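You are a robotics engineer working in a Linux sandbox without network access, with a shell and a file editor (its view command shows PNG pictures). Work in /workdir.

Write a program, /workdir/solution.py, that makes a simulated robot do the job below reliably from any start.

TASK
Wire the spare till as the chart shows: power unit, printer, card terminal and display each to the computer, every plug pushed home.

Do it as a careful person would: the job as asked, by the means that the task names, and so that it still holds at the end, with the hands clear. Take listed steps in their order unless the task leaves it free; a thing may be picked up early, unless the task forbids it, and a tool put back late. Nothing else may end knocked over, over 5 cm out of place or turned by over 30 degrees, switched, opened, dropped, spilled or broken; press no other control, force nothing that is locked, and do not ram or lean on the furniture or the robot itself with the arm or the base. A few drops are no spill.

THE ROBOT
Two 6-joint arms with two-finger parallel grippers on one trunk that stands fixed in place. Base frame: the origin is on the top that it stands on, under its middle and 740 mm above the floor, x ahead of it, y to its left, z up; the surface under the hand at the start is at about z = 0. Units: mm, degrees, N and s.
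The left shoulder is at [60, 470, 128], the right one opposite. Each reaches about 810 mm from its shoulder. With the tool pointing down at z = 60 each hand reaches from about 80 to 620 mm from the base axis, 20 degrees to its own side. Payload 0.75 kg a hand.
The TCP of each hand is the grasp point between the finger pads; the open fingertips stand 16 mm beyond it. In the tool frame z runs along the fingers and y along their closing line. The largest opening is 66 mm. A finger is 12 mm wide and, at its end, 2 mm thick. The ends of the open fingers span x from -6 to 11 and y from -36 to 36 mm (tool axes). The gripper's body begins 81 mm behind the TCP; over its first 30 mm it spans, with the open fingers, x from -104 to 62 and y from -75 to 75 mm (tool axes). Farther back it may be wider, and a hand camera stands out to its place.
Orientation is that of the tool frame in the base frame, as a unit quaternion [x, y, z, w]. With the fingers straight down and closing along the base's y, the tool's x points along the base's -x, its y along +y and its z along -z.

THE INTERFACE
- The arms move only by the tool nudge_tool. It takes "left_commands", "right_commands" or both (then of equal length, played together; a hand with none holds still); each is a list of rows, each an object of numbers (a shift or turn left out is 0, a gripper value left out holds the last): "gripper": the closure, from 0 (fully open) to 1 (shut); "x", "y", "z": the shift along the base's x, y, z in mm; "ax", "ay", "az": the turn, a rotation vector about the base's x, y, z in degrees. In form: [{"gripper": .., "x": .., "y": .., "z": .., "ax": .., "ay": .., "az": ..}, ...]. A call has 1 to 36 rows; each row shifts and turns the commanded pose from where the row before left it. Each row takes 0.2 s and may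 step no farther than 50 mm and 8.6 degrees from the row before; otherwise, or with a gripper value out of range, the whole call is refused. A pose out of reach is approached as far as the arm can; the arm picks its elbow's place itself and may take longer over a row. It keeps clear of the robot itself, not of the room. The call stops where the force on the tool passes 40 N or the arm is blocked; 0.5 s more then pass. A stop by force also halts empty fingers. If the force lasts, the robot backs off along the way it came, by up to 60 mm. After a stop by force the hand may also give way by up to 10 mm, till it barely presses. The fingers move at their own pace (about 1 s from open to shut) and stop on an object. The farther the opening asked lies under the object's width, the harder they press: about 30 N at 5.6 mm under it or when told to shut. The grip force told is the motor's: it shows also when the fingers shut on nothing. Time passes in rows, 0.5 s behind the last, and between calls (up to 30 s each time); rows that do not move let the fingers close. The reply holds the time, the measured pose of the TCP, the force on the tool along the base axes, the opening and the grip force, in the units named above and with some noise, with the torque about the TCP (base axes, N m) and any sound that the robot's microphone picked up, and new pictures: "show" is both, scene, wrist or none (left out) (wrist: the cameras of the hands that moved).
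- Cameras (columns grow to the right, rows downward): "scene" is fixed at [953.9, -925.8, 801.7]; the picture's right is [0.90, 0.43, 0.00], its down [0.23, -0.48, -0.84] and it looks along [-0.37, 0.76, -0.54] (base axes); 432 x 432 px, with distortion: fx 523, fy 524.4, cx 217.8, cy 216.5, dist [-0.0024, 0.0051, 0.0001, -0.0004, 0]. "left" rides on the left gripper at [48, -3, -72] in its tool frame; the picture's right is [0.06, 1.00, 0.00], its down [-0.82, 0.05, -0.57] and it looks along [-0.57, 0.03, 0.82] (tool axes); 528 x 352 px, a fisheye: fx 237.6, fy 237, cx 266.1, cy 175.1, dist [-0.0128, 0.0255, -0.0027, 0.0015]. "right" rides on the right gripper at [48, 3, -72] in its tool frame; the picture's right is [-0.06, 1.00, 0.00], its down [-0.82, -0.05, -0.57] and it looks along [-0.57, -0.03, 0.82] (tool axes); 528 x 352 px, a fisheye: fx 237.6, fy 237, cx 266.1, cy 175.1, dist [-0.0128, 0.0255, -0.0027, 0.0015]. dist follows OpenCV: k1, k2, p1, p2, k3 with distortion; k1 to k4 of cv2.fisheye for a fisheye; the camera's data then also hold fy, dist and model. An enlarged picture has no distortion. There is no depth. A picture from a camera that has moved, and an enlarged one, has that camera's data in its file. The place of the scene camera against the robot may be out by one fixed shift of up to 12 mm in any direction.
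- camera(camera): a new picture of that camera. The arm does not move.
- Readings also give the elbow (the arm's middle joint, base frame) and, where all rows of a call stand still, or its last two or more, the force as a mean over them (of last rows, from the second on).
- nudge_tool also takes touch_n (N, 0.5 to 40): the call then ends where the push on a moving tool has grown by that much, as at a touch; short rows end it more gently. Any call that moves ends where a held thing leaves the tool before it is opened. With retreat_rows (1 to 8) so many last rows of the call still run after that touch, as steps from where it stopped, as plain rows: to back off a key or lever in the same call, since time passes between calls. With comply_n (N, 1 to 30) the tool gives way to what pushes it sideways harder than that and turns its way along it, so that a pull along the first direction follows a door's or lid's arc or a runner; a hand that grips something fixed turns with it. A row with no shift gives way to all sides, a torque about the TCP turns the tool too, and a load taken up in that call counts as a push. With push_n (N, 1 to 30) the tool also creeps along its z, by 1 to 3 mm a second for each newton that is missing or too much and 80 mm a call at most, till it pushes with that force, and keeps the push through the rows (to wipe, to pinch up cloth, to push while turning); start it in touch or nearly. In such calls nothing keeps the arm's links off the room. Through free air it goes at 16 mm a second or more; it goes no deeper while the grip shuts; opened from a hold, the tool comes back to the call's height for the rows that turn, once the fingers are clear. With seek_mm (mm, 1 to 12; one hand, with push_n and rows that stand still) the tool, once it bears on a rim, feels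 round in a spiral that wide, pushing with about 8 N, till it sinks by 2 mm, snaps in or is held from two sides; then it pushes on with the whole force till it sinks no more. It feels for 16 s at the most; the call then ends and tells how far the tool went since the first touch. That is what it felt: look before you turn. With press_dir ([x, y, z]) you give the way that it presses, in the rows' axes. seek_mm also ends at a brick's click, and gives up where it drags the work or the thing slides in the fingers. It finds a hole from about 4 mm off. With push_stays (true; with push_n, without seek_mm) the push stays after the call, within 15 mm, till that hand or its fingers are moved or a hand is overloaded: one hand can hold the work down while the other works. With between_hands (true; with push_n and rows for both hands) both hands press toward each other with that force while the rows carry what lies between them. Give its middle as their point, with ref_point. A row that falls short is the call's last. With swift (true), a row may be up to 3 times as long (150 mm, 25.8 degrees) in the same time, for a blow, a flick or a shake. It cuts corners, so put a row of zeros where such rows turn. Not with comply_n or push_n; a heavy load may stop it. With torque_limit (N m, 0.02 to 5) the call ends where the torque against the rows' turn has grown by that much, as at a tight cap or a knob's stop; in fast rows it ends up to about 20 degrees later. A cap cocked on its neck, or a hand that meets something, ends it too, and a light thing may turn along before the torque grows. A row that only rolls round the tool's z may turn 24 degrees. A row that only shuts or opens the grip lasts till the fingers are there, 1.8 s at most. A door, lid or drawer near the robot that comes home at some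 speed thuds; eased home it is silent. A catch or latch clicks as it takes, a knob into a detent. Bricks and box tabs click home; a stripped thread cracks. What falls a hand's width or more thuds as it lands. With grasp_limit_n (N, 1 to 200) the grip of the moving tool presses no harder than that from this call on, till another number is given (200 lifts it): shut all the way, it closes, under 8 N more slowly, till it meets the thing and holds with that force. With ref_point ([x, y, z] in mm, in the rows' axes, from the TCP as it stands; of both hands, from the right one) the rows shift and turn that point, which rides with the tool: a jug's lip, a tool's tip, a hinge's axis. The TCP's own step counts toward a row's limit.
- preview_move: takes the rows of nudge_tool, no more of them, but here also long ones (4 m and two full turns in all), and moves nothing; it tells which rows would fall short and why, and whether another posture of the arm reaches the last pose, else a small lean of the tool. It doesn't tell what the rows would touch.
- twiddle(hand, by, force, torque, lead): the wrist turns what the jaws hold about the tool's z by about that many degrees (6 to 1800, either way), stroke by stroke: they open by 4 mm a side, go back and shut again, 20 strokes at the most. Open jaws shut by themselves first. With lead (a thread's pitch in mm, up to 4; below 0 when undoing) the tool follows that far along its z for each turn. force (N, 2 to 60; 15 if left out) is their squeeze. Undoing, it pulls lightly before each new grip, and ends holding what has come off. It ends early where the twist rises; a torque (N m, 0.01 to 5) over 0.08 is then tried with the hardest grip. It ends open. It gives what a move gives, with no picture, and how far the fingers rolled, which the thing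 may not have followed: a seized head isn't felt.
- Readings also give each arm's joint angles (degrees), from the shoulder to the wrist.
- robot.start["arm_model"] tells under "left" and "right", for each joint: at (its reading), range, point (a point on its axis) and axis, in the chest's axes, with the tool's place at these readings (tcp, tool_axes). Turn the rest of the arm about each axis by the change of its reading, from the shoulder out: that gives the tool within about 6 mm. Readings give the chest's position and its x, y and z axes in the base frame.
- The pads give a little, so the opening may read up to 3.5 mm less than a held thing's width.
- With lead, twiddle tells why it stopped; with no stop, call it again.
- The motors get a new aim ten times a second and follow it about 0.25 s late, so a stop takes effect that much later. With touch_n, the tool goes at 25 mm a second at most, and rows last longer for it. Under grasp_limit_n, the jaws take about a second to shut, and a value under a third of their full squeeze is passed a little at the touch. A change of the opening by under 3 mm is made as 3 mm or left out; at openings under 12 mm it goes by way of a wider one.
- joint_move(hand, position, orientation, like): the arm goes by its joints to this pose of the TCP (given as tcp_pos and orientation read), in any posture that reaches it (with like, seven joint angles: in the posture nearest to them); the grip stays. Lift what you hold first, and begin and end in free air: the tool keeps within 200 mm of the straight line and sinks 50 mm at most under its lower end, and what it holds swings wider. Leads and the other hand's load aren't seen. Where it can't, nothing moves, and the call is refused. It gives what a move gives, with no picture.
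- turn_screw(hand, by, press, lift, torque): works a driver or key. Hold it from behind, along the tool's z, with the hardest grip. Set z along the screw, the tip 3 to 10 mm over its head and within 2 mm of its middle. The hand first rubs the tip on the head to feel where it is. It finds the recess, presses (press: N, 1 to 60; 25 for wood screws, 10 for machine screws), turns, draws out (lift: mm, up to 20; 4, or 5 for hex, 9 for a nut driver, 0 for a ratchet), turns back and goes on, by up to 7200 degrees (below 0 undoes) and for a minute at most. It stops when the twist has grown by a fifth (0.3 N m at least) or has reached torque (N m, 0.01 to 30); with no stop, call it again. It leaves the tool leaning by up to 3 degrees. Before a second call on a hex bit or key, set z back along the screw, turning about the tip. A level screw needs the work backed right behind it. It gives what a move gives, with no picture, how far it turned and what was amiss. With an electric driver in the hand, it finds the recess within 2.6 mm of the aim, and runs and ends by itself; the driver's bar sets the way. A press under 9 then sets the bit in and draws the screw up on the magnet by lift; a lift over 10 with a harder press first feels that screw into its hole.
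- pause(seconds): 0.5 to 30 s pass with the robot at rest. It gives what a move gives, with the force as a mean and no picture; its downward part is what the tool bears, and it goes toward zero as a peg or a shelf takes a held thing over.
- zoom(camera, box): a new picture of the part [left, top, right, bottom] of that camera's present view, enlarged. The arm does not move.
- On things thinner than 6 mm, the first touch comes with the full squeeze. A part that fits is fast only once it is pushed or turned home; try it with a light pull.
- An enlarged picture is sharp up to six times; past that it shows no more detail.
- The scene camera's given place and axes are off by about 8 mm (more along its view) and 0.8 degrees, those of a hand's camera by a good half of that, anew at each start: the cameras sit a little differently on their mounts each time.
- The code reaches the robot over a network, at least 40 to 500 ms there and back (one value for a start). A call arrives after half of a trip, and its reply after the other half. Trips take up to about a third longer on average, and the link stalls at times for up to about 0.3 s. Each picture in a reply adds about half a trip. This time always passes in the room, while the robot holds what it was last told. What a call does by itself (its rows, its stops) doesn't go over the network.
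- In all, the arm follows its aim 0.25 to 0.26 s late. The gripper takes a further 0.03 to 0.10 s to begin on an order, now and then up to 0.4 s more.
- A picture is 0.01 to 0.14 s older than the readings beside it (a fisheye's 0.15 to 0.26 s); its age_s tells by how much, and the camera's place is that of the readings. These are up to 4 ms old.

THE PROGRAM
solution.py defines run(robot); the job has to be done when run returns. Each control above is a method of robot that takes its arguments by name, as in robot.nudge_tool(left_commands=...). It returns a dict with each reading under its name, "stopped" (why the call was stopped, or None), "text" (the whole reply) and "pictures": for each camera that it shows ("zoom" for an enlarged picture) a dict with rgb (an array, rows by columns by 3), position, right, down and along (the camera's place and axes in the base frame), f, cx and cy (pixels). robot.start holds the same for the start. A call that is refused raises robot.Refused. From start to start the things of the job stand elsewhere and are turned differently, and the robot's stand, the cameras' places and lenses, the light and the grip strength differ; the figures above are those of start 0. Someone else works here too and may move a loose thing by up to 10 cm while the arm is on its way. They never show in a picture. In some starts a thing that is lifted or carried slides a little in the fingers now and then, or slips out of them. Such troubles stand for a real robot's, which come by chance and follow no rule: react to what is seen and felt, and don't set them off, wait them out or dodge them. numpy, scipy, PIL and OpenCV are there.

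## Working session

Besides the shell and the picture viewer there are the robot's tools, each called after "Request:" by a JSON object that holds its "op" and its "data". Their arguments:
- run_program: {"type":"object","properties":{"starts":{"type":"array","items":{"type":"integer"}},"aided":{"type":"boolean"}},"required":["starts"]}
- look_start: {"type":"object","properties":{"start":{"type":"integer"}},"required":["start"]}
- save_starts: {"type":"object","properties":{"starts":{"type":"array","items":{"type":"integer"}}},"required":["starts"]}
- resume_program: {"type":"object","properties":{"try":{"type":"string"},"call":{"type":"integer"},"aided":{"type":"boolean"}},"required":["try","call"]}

Start 0 reads:
clock: 0.0
left_tcp_pos: [379.5, 173.7, 239.1]
left_orientation: [0.002, 1.0, 0.006, -0.005]
left_ft_force: [-0.2, 0.6, 0.0]
left_ft_torque: [-0.03, -0.05, -0.02]
left_grip_width: 66.0
left_finger_force: 0.1
left_joint angles: [42.9, 16.3, 0.0, 66.1, 0.0, 98.5, 42.6]
left_elbow: [164.2, 374.1, 399.0]
right_tcp_pos: [335.6, -109.1, 238.3]
right_orientation: [-0.003, 1.0, -0.005, -0.004]
right_ft_force: [-0.5, -0.2, -0.3]
right_ft_torque: [0.0, -0.02, 0.01]
right_grip_width: 66.0
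right_finger_force: 0.2
right_joint angles: [52.6, 20.6, 0.0, 59.8, 0.0, 100.5, 52.2]
right_elbow: [157.9, -342.0, 388.0]
chest position: [-0.0, -0.1, 128.1]
chest axes: [[1.0, -0.0002, 0.0], [0.0002, 1.0, 0.0], [0.0, 0.0, 1.0]]
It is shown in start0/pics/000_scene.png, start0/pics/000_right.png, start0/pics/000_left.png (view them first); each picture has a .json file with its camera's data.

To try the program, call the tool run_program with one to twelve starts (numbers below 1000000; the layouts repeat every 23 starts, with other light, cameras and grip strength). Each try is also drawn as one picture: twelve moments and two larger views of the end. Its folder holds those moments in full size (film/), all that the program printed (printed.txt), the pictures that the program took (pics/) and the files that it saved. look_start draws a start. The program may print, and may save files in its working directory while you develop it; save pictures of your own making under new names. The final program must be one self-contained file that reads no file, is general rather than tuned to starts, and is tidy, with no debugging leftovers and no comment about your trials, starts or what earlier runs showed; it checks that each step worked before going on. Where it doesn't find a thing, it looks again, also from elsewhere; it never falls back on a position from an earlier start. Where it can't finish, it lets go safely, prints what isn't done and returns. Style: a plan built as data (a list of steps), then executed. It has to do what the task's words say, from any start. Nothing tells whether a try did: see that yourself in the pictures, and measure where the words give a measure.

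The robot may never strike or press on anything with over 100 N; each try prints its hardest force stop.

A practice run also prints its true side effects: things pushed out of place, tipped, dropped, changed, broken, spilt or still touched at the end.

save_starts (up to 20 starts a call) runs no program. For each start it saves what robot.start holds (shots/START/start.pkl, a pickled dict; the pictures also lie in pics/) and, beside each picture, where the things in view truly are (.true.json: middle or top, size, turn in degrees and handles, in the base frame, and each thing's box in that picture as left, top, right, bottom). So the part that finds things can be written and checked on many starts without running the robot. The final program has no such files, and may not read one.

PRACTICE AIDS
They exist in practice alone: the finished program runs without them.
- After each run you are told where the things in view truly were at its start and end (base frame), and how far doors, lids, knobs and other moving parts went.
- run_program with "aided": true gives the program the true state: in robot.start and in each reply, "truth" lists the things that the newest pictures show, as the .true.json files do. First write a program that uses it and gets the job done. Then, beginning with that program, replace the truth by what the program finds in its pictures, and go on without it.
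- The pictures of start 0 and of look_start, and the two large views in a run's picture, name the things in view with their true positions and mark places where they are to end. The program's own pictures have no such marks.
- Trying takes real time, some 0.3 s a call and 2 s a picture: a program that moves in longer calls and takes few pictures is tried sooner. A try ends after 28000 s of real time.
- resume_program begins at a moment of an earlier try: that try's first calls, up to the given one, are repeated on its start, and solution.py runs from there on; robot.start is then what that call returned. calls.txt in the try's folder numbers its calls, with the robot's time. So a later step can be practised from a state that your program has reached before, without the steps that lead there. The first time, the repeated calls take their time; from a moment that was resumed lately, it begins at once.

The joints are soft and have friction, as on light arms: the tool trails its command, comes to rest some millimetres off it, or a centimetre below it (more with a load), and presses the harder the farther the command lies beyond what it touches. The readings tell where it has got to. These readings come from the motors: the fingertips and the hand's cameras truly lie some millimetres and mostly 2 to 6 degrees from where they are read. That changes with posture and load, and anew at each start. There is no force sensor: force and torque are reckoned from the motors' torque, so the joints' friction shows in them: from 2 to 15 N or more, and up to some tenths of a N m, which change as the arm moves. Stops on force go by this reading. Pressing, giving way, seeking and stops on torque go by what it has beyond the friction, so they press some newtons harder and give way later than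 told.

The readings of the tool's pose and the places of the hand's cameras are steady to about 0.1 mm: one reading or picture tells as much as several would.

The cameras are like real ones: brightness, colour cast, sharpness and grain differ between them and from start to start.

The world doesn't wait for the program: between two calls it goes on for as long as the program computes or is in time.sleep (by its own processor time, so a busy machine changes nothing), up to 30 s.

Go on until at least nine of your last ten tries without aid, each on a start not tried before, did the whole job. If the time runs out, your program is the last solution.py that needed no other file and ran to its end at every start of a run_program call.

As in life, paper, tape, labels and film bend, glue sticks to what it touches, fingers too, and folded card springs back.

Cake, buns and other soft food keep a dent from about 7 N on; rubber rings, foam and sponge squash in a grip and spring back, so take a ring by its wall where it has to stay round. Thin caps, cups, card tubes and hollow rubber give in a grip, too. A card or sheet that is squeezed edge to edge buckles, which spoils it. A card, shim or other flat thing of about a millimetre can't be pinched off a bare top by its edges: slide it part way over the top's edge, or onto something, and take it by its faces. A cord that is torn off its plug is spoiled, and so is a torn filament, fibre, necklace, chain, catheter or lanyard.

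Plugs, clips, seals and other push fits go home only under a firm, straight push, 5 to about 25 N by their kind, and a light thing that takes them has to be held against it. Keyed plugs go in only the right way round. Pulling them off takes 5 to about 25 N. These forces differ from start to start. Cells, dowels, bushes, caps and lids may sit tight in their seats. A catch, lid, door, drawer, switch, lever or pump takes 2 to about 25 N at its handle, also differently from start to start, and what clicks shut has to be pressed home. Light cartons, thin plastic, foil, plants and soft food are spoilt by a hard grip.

```bash
cd /workdir && ls -laR . | head -50 && cat start0/pics/*.json && nproc && free -g && python3 -c "import cv2, numpy, scipy; print(cv2.__version__, numpy.__version__, scipy.__version__)"; pip list 2>/dev/null
```

```text
.:
total 16
drwxr-xr-x  4 agent agent 4096 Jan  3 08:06 .
drwxr-xr-x 22 root  root  4096 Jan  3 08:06 ..
drwxr-xr-x  2 agent agent 4096 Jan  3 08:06 pics
drwxr-xr-x  3 agent agent 4096 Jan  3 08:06 start0

./pics:
total 8
drwxr-xr-x 2 agent agent 4096 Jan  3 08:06 .
drwxr-xr-x 4 agent agent 4096 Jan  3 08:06 ..

./start0:
total 12
drwxr-xr-x 3 agent agent 4096 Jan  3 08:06 .
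drwxr-xr-x 4 agent agent 4096 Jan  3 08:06 ..
drwxr-xr-x 2 agent agent 4096 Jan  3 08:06 pics

./start0/pics:
total 860
drwxr-xr-x 2 agent agent   4096 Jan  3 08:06 .
drwxr-xr-x 3 agent agent   4096 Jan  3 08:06 ..
-rw-r--r-- 1 agent agent    272 Jan  1  1970 000_left.json
-rw-r--r-- 1 agent agent 278526 Jan  1  1970 000_left.png
-rw-r--r-- 1 agent agent    275 Jan  1  1970 000_right.json
-rw-r--r-- 1 agent agent 276021 Jan  1  1970 000_right.png
-rw-r--r-- 1 agent agent    272 Jan  1  1970 000_scene.json
-rw-r--r-- 1 agent agent 301831 Jan  1  1970 000_scene.png
{"position": [332.7, 171.1, 312.5], "right": [-0.0562, 0.9984, 0.0115], "down": [0.8232, 0.0399, 0.5663], "along": [0.5649, 0.0413, -0.8241], "f": 237.6, "cx": 266.1, "cy": 175.1, "fy": 237.0, "dist": [-0.0128, 0.0255, -0.0027, 0.0015], "model": "fisheye", "age_s": 0.191}{"position": [287.9, -105.8, 310.6], "right": [0.0532, 0.9985, -0.0124], "down": [0.8224, -0.0367, 0.5678], "along": [0.5665, -0.0404, -0.8231], "f": 237.6, "cx": 266.1, "cy": 175.1, "fy": 237.0, "dist": [-0.0128, 0.0255, -0.0027, 0.0015], "model": "fisheye", "age_s": 0.226}{"position": [953.9, -925.8, 801.7], "right": [0.9011, 0.4337, 0.0], "down": [0.2326, -0.4833, -0.844], "along": [-0.366, 0.7605, -0.5364], "f": 523.0, "cx": 217.8, "cy": 216.5, "fy": 524.4, "dist": [-0.0024, 0.0051, 0.0001, -0.0004, 0], "model": "radial", "age_s": 0.125}2
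               total        used        free      shared  buff/cache   available
Mem:               3           0           3           0           0           3
Swap:              0           0           0
4.12.0 2.3.5 1.16.1
```

View /workdir/start0/pics/000_scene.png

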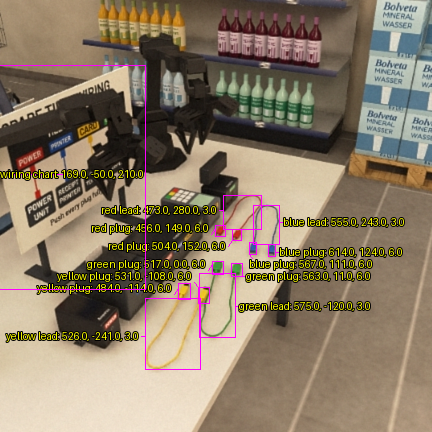

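View /workdir/start0/pics/000_right.png

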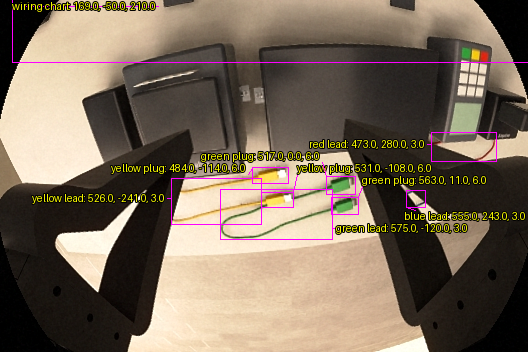

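View /workdir/start0/pics/000_left.png

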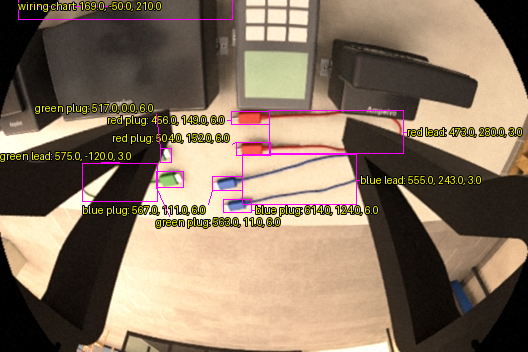

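Request:
{"op": "save_starts", "data": {"starts": [0,1,2,3,4,5,6,7,8,9,10,11,12,13,14,15,16,17,18,19]}}

```text
shots/0: start.pkl, pics/000_scene.true.json, pics/000_right.true.json, pics/000_left.true.json
shots/1: start.pkl, pics/000_scene.true.json, pics/000_right.true.json, pics/000_left.true.json
shots/2: start.pkl, pics/000_scene.true.json, pics/000_right.true.json, pics/000_left.true.json
shots/3: start.pkl, pics/000_scene.true.json, pics/000_right.true.json, pics/000_left.true.json
shots/4: start.pkl, pics/000_scene.true.json, pics/000_right.true.json, pics/000_left.true.json
shots/5: start.pkl, pics/000_scene.true.json, pics/000_right.true.json, pics/000_left.true.json
shots/6: start.pkl, pics/000_scene.true.json, pics/000_right.true.json, pics/000_left.true.json
shots/7: start.pkl, pics/000_scene.true.json, pics/000_right.true.json, pics/000_left.true.json
shots/8: start.pkl, pics/000_scene.true.json, pics/000_right.true.json, pics/000_left.true.json
shots/9: start.pkl, pics/000_scene.true.json, pics/000_right.true.json, pics/000_left.true.json
shots/10: start.pkl, pics/000_scene.true.json, pics/000_right.true.json, pics/000_left.true.json
shots/11: start.pkl, pics/000_scene.true.json, pics/000_right.true.json, pics/000_left.true.json
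shots/12: start.pkl, pics/000_scene.true.json, pics/000_right.true.json, pics/000_left.true.json
shots/13: start.pkl, pics/000_scene.true.json, pics/000_right.true.json, pics/000_left.true.json
shots/14: start.pkl, pics/000_scene.true.json, pics/000_right.true.json, pics/000_left.true.json
shots/15: start.pkl, pics/000_scene.true.json, pics/000_right.true.json, pics/000_left.true.json
shots/16: start.pkl, pics/000_scene.true.json, pics/000_right.true.json, pics/000_left.true.json
shots/17: start.pkl, pics/000_scene.true.json, pics/000_right.true.json, pics/000_left.true.json
shots/18: start.pkl, pics/000_scene.true.json, pics/000_right.true.json, pics/000_left.true.json
shots/19: start.pkl, pics/000_scene.true.json, pics/000_right.true.json, pics/000_left.true.json
```

Request:
{"op": "save_starts", "data": {"starts": [20,21,22]}}

```text
shots/20: start.pkl, pics/000_scene.true.json, pics/000_right.true.json, pics/000_left.true.json
shots/21: start.pkl, pics/000_scene.true.json, pics/000_right.true.json, pics/000_left.true.json
shots/22: start.pkl, pics/000_scene.true.json, pics/000_right.true.json, pics/000_left.true.json
```

Request:
{"op": "look_start", "data": {"start": 1}}

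```text
clock: 0.0
left_tcp_pos: [458.2, 147.7, 237.2]
left_orientation: [0.003, 1.0, 0.005, -0.008]
left_ft_force: [0.8, -0.5, 0.9]
left_ft_torque: [0.0, 0.04, 0.01]
left_grip_width: 65.9
left_finger_force: 0.1
left_joint angles: [38.9, 40.9, 0.0, 25.3, 0.1, 114.9, 38.6]
left_elbow: [248.0, 317.9, 316.0]
right_tcp_pos: [316.4, -155.3, 238.8]
right_orientation: [-0.002, 1.0, -0.006, -0.005]
right_ft_force: [-0.3, 0.5, 0.3]
right_ft_torque: [-0.01, 0.04, 0.03]
right_grip_width: 65.9
right_finger_force: 0.0
right_joint angles: [50.8, 10.0, 0.0, 75.2, 0.0, 95.8, 50.5]
right_elbow: [130.0, -383.9, 413.0]
chest position: [0.2, -0.1, 128.0]
chest axes: [[1.0, -0.0002, 0.0], [0.0002, 1.0, 0.0], [0.0, 0.0, 1.0]]
pictures: runs/003_start1/pics/000_scene.png, runs/003_start1/pics/000_right.png, runs/003_start1/pics/000_left.png
```

```bash
cd /workdir && cat shots/0/pics/000_scene.true.json; echo; cat shots/0/pics/000_right.true.json; echo; python3 -c "
import pickle
d=pickle.load(open('shots/0/start.pkl','rb'))
for k,v in d.items():
    if k=='pictures':
        for c,p in v.items(): print(c,{a:(b if a!='rgb' else b.shape) for a,b in p.items()})
    else: print(k,':',v)
"; python3 -m pip list 2>/dev/null; python3 --version; python3 -c "import torch" ; python3 -c "import sklearn"; python3 -c "import matplotlib"; which gcc g++ cc
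```

```text
{"time_s": 0.0, "things": [{"name": "red lead", "centre": [473.0, 280.0, 3.0], "corners": [[503.0, 175.0, 6.0], [482.0, 370.0, 2.0], [454.0, 369.0, 2.0], [455.0, 172.0, 6.0]], "top_z": 6.0, "box": [223, 195, 261, 229]}, {"name": "red plug", "centre": [504.0, 152.0, 6.0], "size": [16.0, 12.0, 50.0], "yaw": -177.0, "tilt": 90, "foot_top_z": [0.0, 12.0], "box": [232, 229, 241, 240]}, {"name": "red plug", "centre": [456.0, 149.0, 6.0], "size": [16.0, 12.0, 50.0], "yaw": -177.0, "tilt": 90, "foot_top_z": [0.0, 12.0], "box": [215, 225, 225, 236]}, {"name": "blue lead", "centre": [555.0, 243.0, 3.0], "corners": [[607.0, 146.0, 6.0], [545.0, 335.0, 2.0], [514.0, 327.0, 2.0], [561.0, 133.0, 6.0]], "top_z": 6.0, "box": [253, 205, 279, 244]}, {"name": "blue plug", "centre": [614.0, 124.0, 6.0], "size": [16.0, 12.0, 49.0], "yaw": -164.0, "tilt": 90, "foot_top_z": [0.0, 12.0], "box": [268, 244, 275, 256]}, {"name": "blue plug", "centre": [567.0, 111.0, 6.0], "size": [16.0, 12.0, 49.0], "yaw": -164.0, "tilt": 90, "foot_top_z": [0.0, 12.0], "box": [249, 242, 256, 254]}, {"name": "yellow lead", "centre": [526.0, -241.0, 3.0], "corners": [[550.0, -331.0, 2.0], [535.0, -132.0, 6.0], [487.0, -138.0, 6.0], [519.0, -331.0, 2.0]], "top_z": 6.0, "box": [145, 298, 200, 369]}, {"name": "yellow plug", "centre": [531.0, -108.0, 6.0], "size": [16.0, 12.0, 53.0], "yaw": 8.0, "tilt": 90, "foot_top_z": [0.0, 12.0], "box": [198, 287, 209, 303]}, {"name": "yellow plug", "centre": [484.0, -114.0, 6.0], "size": [16.0, 12.0, 53.0], "yaw": 8.0, "tilt": 90, "foot_top_z": [0.0, 12.0], "box": [178, 283, 190, 299]}, {"name": "green lead", "centre": [575.0, -120.0, 3.0], "corners": [[615.0, -203.0, 2.0], [569.0, -11.0, 6.0], [522.0, -22.0, 6.0], [585.0, -212.0, 2.0]], "top_z": 6.0, "box": [199, 273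, 235, 337]}, {"name": "green plug", "centre": [563.0, 11.0, 6.0], "size": [21.0, 12.0, 49.0], "yaw": 13.0, "tilt": 90, "foot_top_z": [0.0, 12.0], "box": [231, 263, 242, 276]}, {"name": "green plug", "centre": [517.0, 0.0, 6.0], "size": [21.0, 12.0, 49.0], "yaw": 13.0, "tilt": 90, "foot_top_z": [0.0, 12.0], "box": [212, 261, 223, 274]}, {"name": "wiring chart", "centre": [169.0, -50.0, 210.0], "size": [430.0, 120.0, 420.0], "yaw": 86.0, "tilt": 0, "foot_top_z": [0.0, 420.0], "box": [-1, 65, 145, 289]}]}
{"time_s": 0.0, "things": [{"name": "red lead", "centre": [473.0, 280.0, 3.0], "corners": [[503.0, 175.0, 6.0], [482.0, 370.0, 2.0], [454.0, 369.0, 2.0], [455.0, 172.0, 6.0]], "top_z": 6.0, "box": [431, 132, 496, 161]}, {"name": "red plug", "centre": [504.0, 152.0, 6.0], "size": [16.0, 12.0, 50.0], "yaw": -177.0, "tilt": 90, "foot_top_z": [0.0, 12.0]}, {"name": "red plug", "centre": [456.0, 149.0, 6.0], "size": [16.0, 12.0, 50.0], "yaw": -177.0, "tilt": 90, "foot_top_z": [0.0, 12.0]}, {"name": "blue lead", "centre": [555.0, 243.0, 3.0], "corners": [[607.0, 146.0, 6.0], [545.0, 335.0, 2.0], [514.0, 327.0, 2.0], [561.0, 133.0, 6.0]], "top_z": 6.0, "box": [406, 190, 425, 207]}, {"name": "blue plug", "centre": [614.0, 124.0, 6.0], "size": [16.0, 12.0, 49.0], "yaw": -164.0, "tilt": 90, "foot_top_z": [0.0, 12.0]}, {"name": "blue plug", "centre": [567.0, 111.0, 6.0], "size": [16.0, 12.0, 49.0], "yaw": -164.0, "tilt": 90, "foot_top_z": [0.0, 12.0]}, {"name": "yellow lead", "centre": [526.0, -241.0, 3.0], "corners": [[550.0, -331.0, 2.0], [535.0, -132.0, 6.0], [487.0, -138.0, 6.0], [519.0, -331.0, 2.0]], "top_z": 6.0, "box": [171, 178, 261, 224]}, {"name": "yellow plug", "centre": [531.0, -108.0, 6.0], "size": [16.0, 12.0, 53.0], "yaw": 8.0, "tilt": 90, "foot_top_z": [0.0, 12.0],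 "box": [261, 192, 293, 207]}, {"name": "yellow plug", "centre": [484.0, -114.0, 6.0], "size": [16.0, 12.0, 53.0], "yaw": 8.0, "tilt": 90, "foot_top_z": [0.0, 12.0], "box": [252, 167, 288, 183]}, {"name": "green lead", "centre": [575.0, -120.0, 3.0], "corners": [[615.0, -203.0, 2.0], [569.0, -11.0, 6.0], [522.0, -22.0, 6.0], [585.0, -212.0, 2.0]], "top_z": 6.0, "box": [220, 189, 332, 239]}, {"name": "green plug", "centre": [563.0, 11.0, 6.0], "size": [21.0, 12.0, 49.0], "yaw": 13.0, "tilt": 90, "foot_top_z": [0.0, 12.0], "box": [331, 197, 358, 214]}, {"name": "green plug", "centre": [517.0, 0.0, 6.0], "size": [21.0, 12.0, 49.0], "yaw": 13.0, "tilt": 90, "foot_top_z": [0.0, 12.0], "box": [326, 176, 355, 194]}, {"name": "wiring chart", "centre": [169.0, -50.0, 210.0], "size": [430.0, 120.0, 420.0], "yaw": 86.0, "tilt": 0, "foot_top_z": [0.0, 420.0], "box": [12, -48, 528, 62]}]}
stopped : None
text : clock: 0.0
left_tcp_pos: [379.5, 173.7, 239.1]
left_orientation: [0.002, 1.0, 0.006, -0.005]
left_ft_force: [-0.2, 0.6, 0.0]
left_ft_torque: [-0.03, -0.05, -0.02]
left_grip_width: 66.0
left_finger_force: 0.1
left_joint angles: [42.9, 16.3, 0.0, 66.1, 0.0, 98.5, 42.6]
left_elbow: [164.2, 374.1, 399.0]
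right_tcp_pos: [335.6, -109.1, 238.3]
right_orientation: [-0.003, 1.0, -0.005, -0.004]
right_ft_force: [-0.5, -0.2, -0.3]
right_ft_torque: [0.0, -0.02, 0.01]
right_grip_width: 66.0
right_finger_force: 0.2
right_joint angles: [52.6, 20.6, 0.0, 59.8, 0.0, 100.5, 52.2]
right_elbow: [157.9, -342.0, 388.0]
chest position: [-0.0, -0.1, 128.1]
chest axes: [[1.0, -0.0002, 0.0], [0.0002, 1.0, 0.0], [0.0, 0.0, 1.0]]
clock : 0.0
left_tcp_pos : [379.5, 173.7, 239.1]
left_orientation : [0.002, 1.0, 0.006, -0.005]
left_ft_force : [-0.2, 0.6, 0.0]
left_ft_torque : [-0.03, -0.05, -0.02]
left_grip_width : 66.0
left_finger_force : 0.1
left_joint angles : [42.9, 16.3, 0.0, 66.1, 0.0, 98.5, 42.6]
left_elbow : [164.2, 374.1, 399.0]
right_tcp_pos : [335.6, -109.1, 238.3]
right_orientation : [-0.003, 1.0, -0.005, -0.004]
right_ft_force : [-0.5, -0.2, -0.3]
right_ft_torque : [0.0, -0.02, 0.01]
right_grip_width : 66.0
right_finger_force : 0.2
right_joint angles : [52.6, 20.6, 0.0, 59.8, 0.0, 100.5, 52.2]
right_elbow : [157.9, -342.0, 388.0]
chest position : [-0.0, -0.1, 128.1]
chest axes : [[1.0, -0.0002, 0.0], [0.0002, 1.0, 0.0], [0.0, 0.0, 1.0]]
scene {'position': array([ 953.9, -925.8,  801.7]), 'right': array([0.9011, 0.4337, 0.    ]), 'down': array([ 0.2326, -0.4833, -0.844 ]), 'along': array([-0.366 ,  0.7605, -0.5364]), 'f': 523.0, 'cx': 217.8, 'cy': 216.5, 'fy': 524.4, 'dist': array([-0.0024,  0.0051,  0.0001, -0.0004,  0.    ]), 'model': 'radial', 'age_s': 0.125, 'rgb': (432, 432, 3)}
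right {'position': array([ 287.9, -105.8,  310.6]), 'right': array([ 0.0532,  0.9985, -0.0124]), 'down': array([ 0.8224, -0.0367,  0.5678]), 'along': array([ 0.5665, -0.0404, -0.8231]), 'f': 237.6, 'cx': 266.1, 'cy': 175.1, 'fy': 237.0, 'dist': array([-0.0128,  0.0255, -0.0027,  0.0015]), 'model': 'fisheye', 'age_s': 0.226, 'rgb': (352, 528, 3)}
left {'position': array([332.7, 171.1, 312.5]), 'right': array([-0.0562,  0.9984,  0.0115]), 'down': array([0.8232, 0.0399, 0.5663]), 'along': array([ 0.5649,  0.0413, -0.8241]), 'f': 237.6, 'cx': 266.1, 'cy': 175.1, 'fy': 237.0, 'dist': array([-0.0128,  0.0255, -0.0027,  0.0015]), 'model': 'fisheye', 'age_s': 0.191, 'rgb': (352, 528, 3)}
arm_model : {'left': {'at': [42.87, 16.31, 0.0, 66.13, -0.04, 98.48, 42.58], 'range': [[-175.0, 175.0], [-104.0, 70.0], [0.0, 0.0], [2.0, 178.0], [-175.0, 175.0], [-105.0, 126.0], [-175.0, 175.0]], 'point': [[60.0, 470.0, -48.0], [60.0, 470.0, 0.0], [60.0, 470.0, 0.0], [163.7, 373.8, 271.2], [309.0, 238.9, 297.5], [381.6, 171.5, 310.7], [380.4, 172.7, 206.0]], 'axis': [[0.0, 0.0, -1.0], [0.6803, 0.7329, 0.0], [0.0, 0.0, 0.0], [0.6803, 0.7329, 0.0], [-0.7266, 0.6744, -0.1316], [0.6802, 0.733, 0.0007], [0.0113, -0.0114, 0.9999]], 'slides': [False, False, False, False, False, False, False], 'tcp': [379.4, 173.8, 111.0], 'tool_axes': [[-0.9999, 0.0041, 0.0106], [0.0042, 0.9999, 0.0114], [-0.0105, 0.0114, -0.9999]]}, 'right': {'at': [52.62, 20.59, 0.0, 59.79, 0.05, 100.46, 52.24], 'range': [[-175.0, 175.0], [-104.0, 70.0], [0.0, 0.0], [2.0, 178.0], [-175.0, 175.0], [-105.0, 126.0], [-175.0, 175.0]], 'point': [[60.0, -470.0, -48.0], [60.0, -470.0, 0.0], [60.0, -470.0, 0.0], [157.9, -341.9, 259.9], [277.6, -185.2, 293.3], [337.5, -106.8, 310.0], [336.5, -108.0, 205.3]], 'axis': [[0.0, 0.0, 1.0], [-0.7946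, 0.6071, 0.0], [0.0, 0.0, 0.0], [-0.7946, 0.6071, 0.0], [0.5986, 0.7834, 0.1671], [-0.7947, 0.607, 0.0008], [-0.0096, -0.0112, -0.9999]], 'slides': [False, False, False, False, False, False, False], 'tcp': [335.7, -109.1, 110.3], 'tool_axes': [[-0.9999, -0.0059, 0.0088], [-0.006, 0.9999, -0.0111], [-0.0088, -0.0112, -0.9999]]}}
Python 3.13.15Traceback (most recent call last):
  File "<string>", line 1, in <module>
    import torch
ModuleNotFoundError: No module named 'torch'
Traceback (most recent call last):
  File "<string>", line 1, in <module>
    import sklearn
ModuleNotFoundError: No module named 'sklearn'
Traceback (most recent call last):
  File "<string>", line 1, in <module>
    import matplotlib
ModuleNotFoundError: No module named 'matplotlib'
which: no gcc in (/usr/local/sbin:/usr/local/bin:/usr/sbin:/usr/bin:/sbin:/bin)
which: no g++ in (/usr/local/sbin:/usr/local/bin:/usr/sbin:/usr/bin:/sbin:/bin)
which: no cc in (/usr/local/sbin:/usr/local/bin:/usr/sbin:/usr/bin:/sbin:/bin)
```

```bash
cd /workdir && mkdir -p v && python3 -c "
import pickle,cv2,numpy as np
def ld(i,c): return pickle.load(open(f'shots/{i}/start.pkl','rb'))['pictures'][c]['rgb'][:,:,::-1]
cv2.imwrite('v/s0.png',cv2.resize(ld(0,'scene'),None,fx=3,fy=3,interpolation=cv2.INTER_CUBIC))
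for k in range(2):
  ims=[ld(min(i,22),'scene') for i in range(12*k,12*k+12)]
  cv2.imwrite(f'v/sc{k}.png',np.vstack([np.hstack(ims[r*4:r*4+4]) for r in range(3)]))
"
```

```text
(no output)
```

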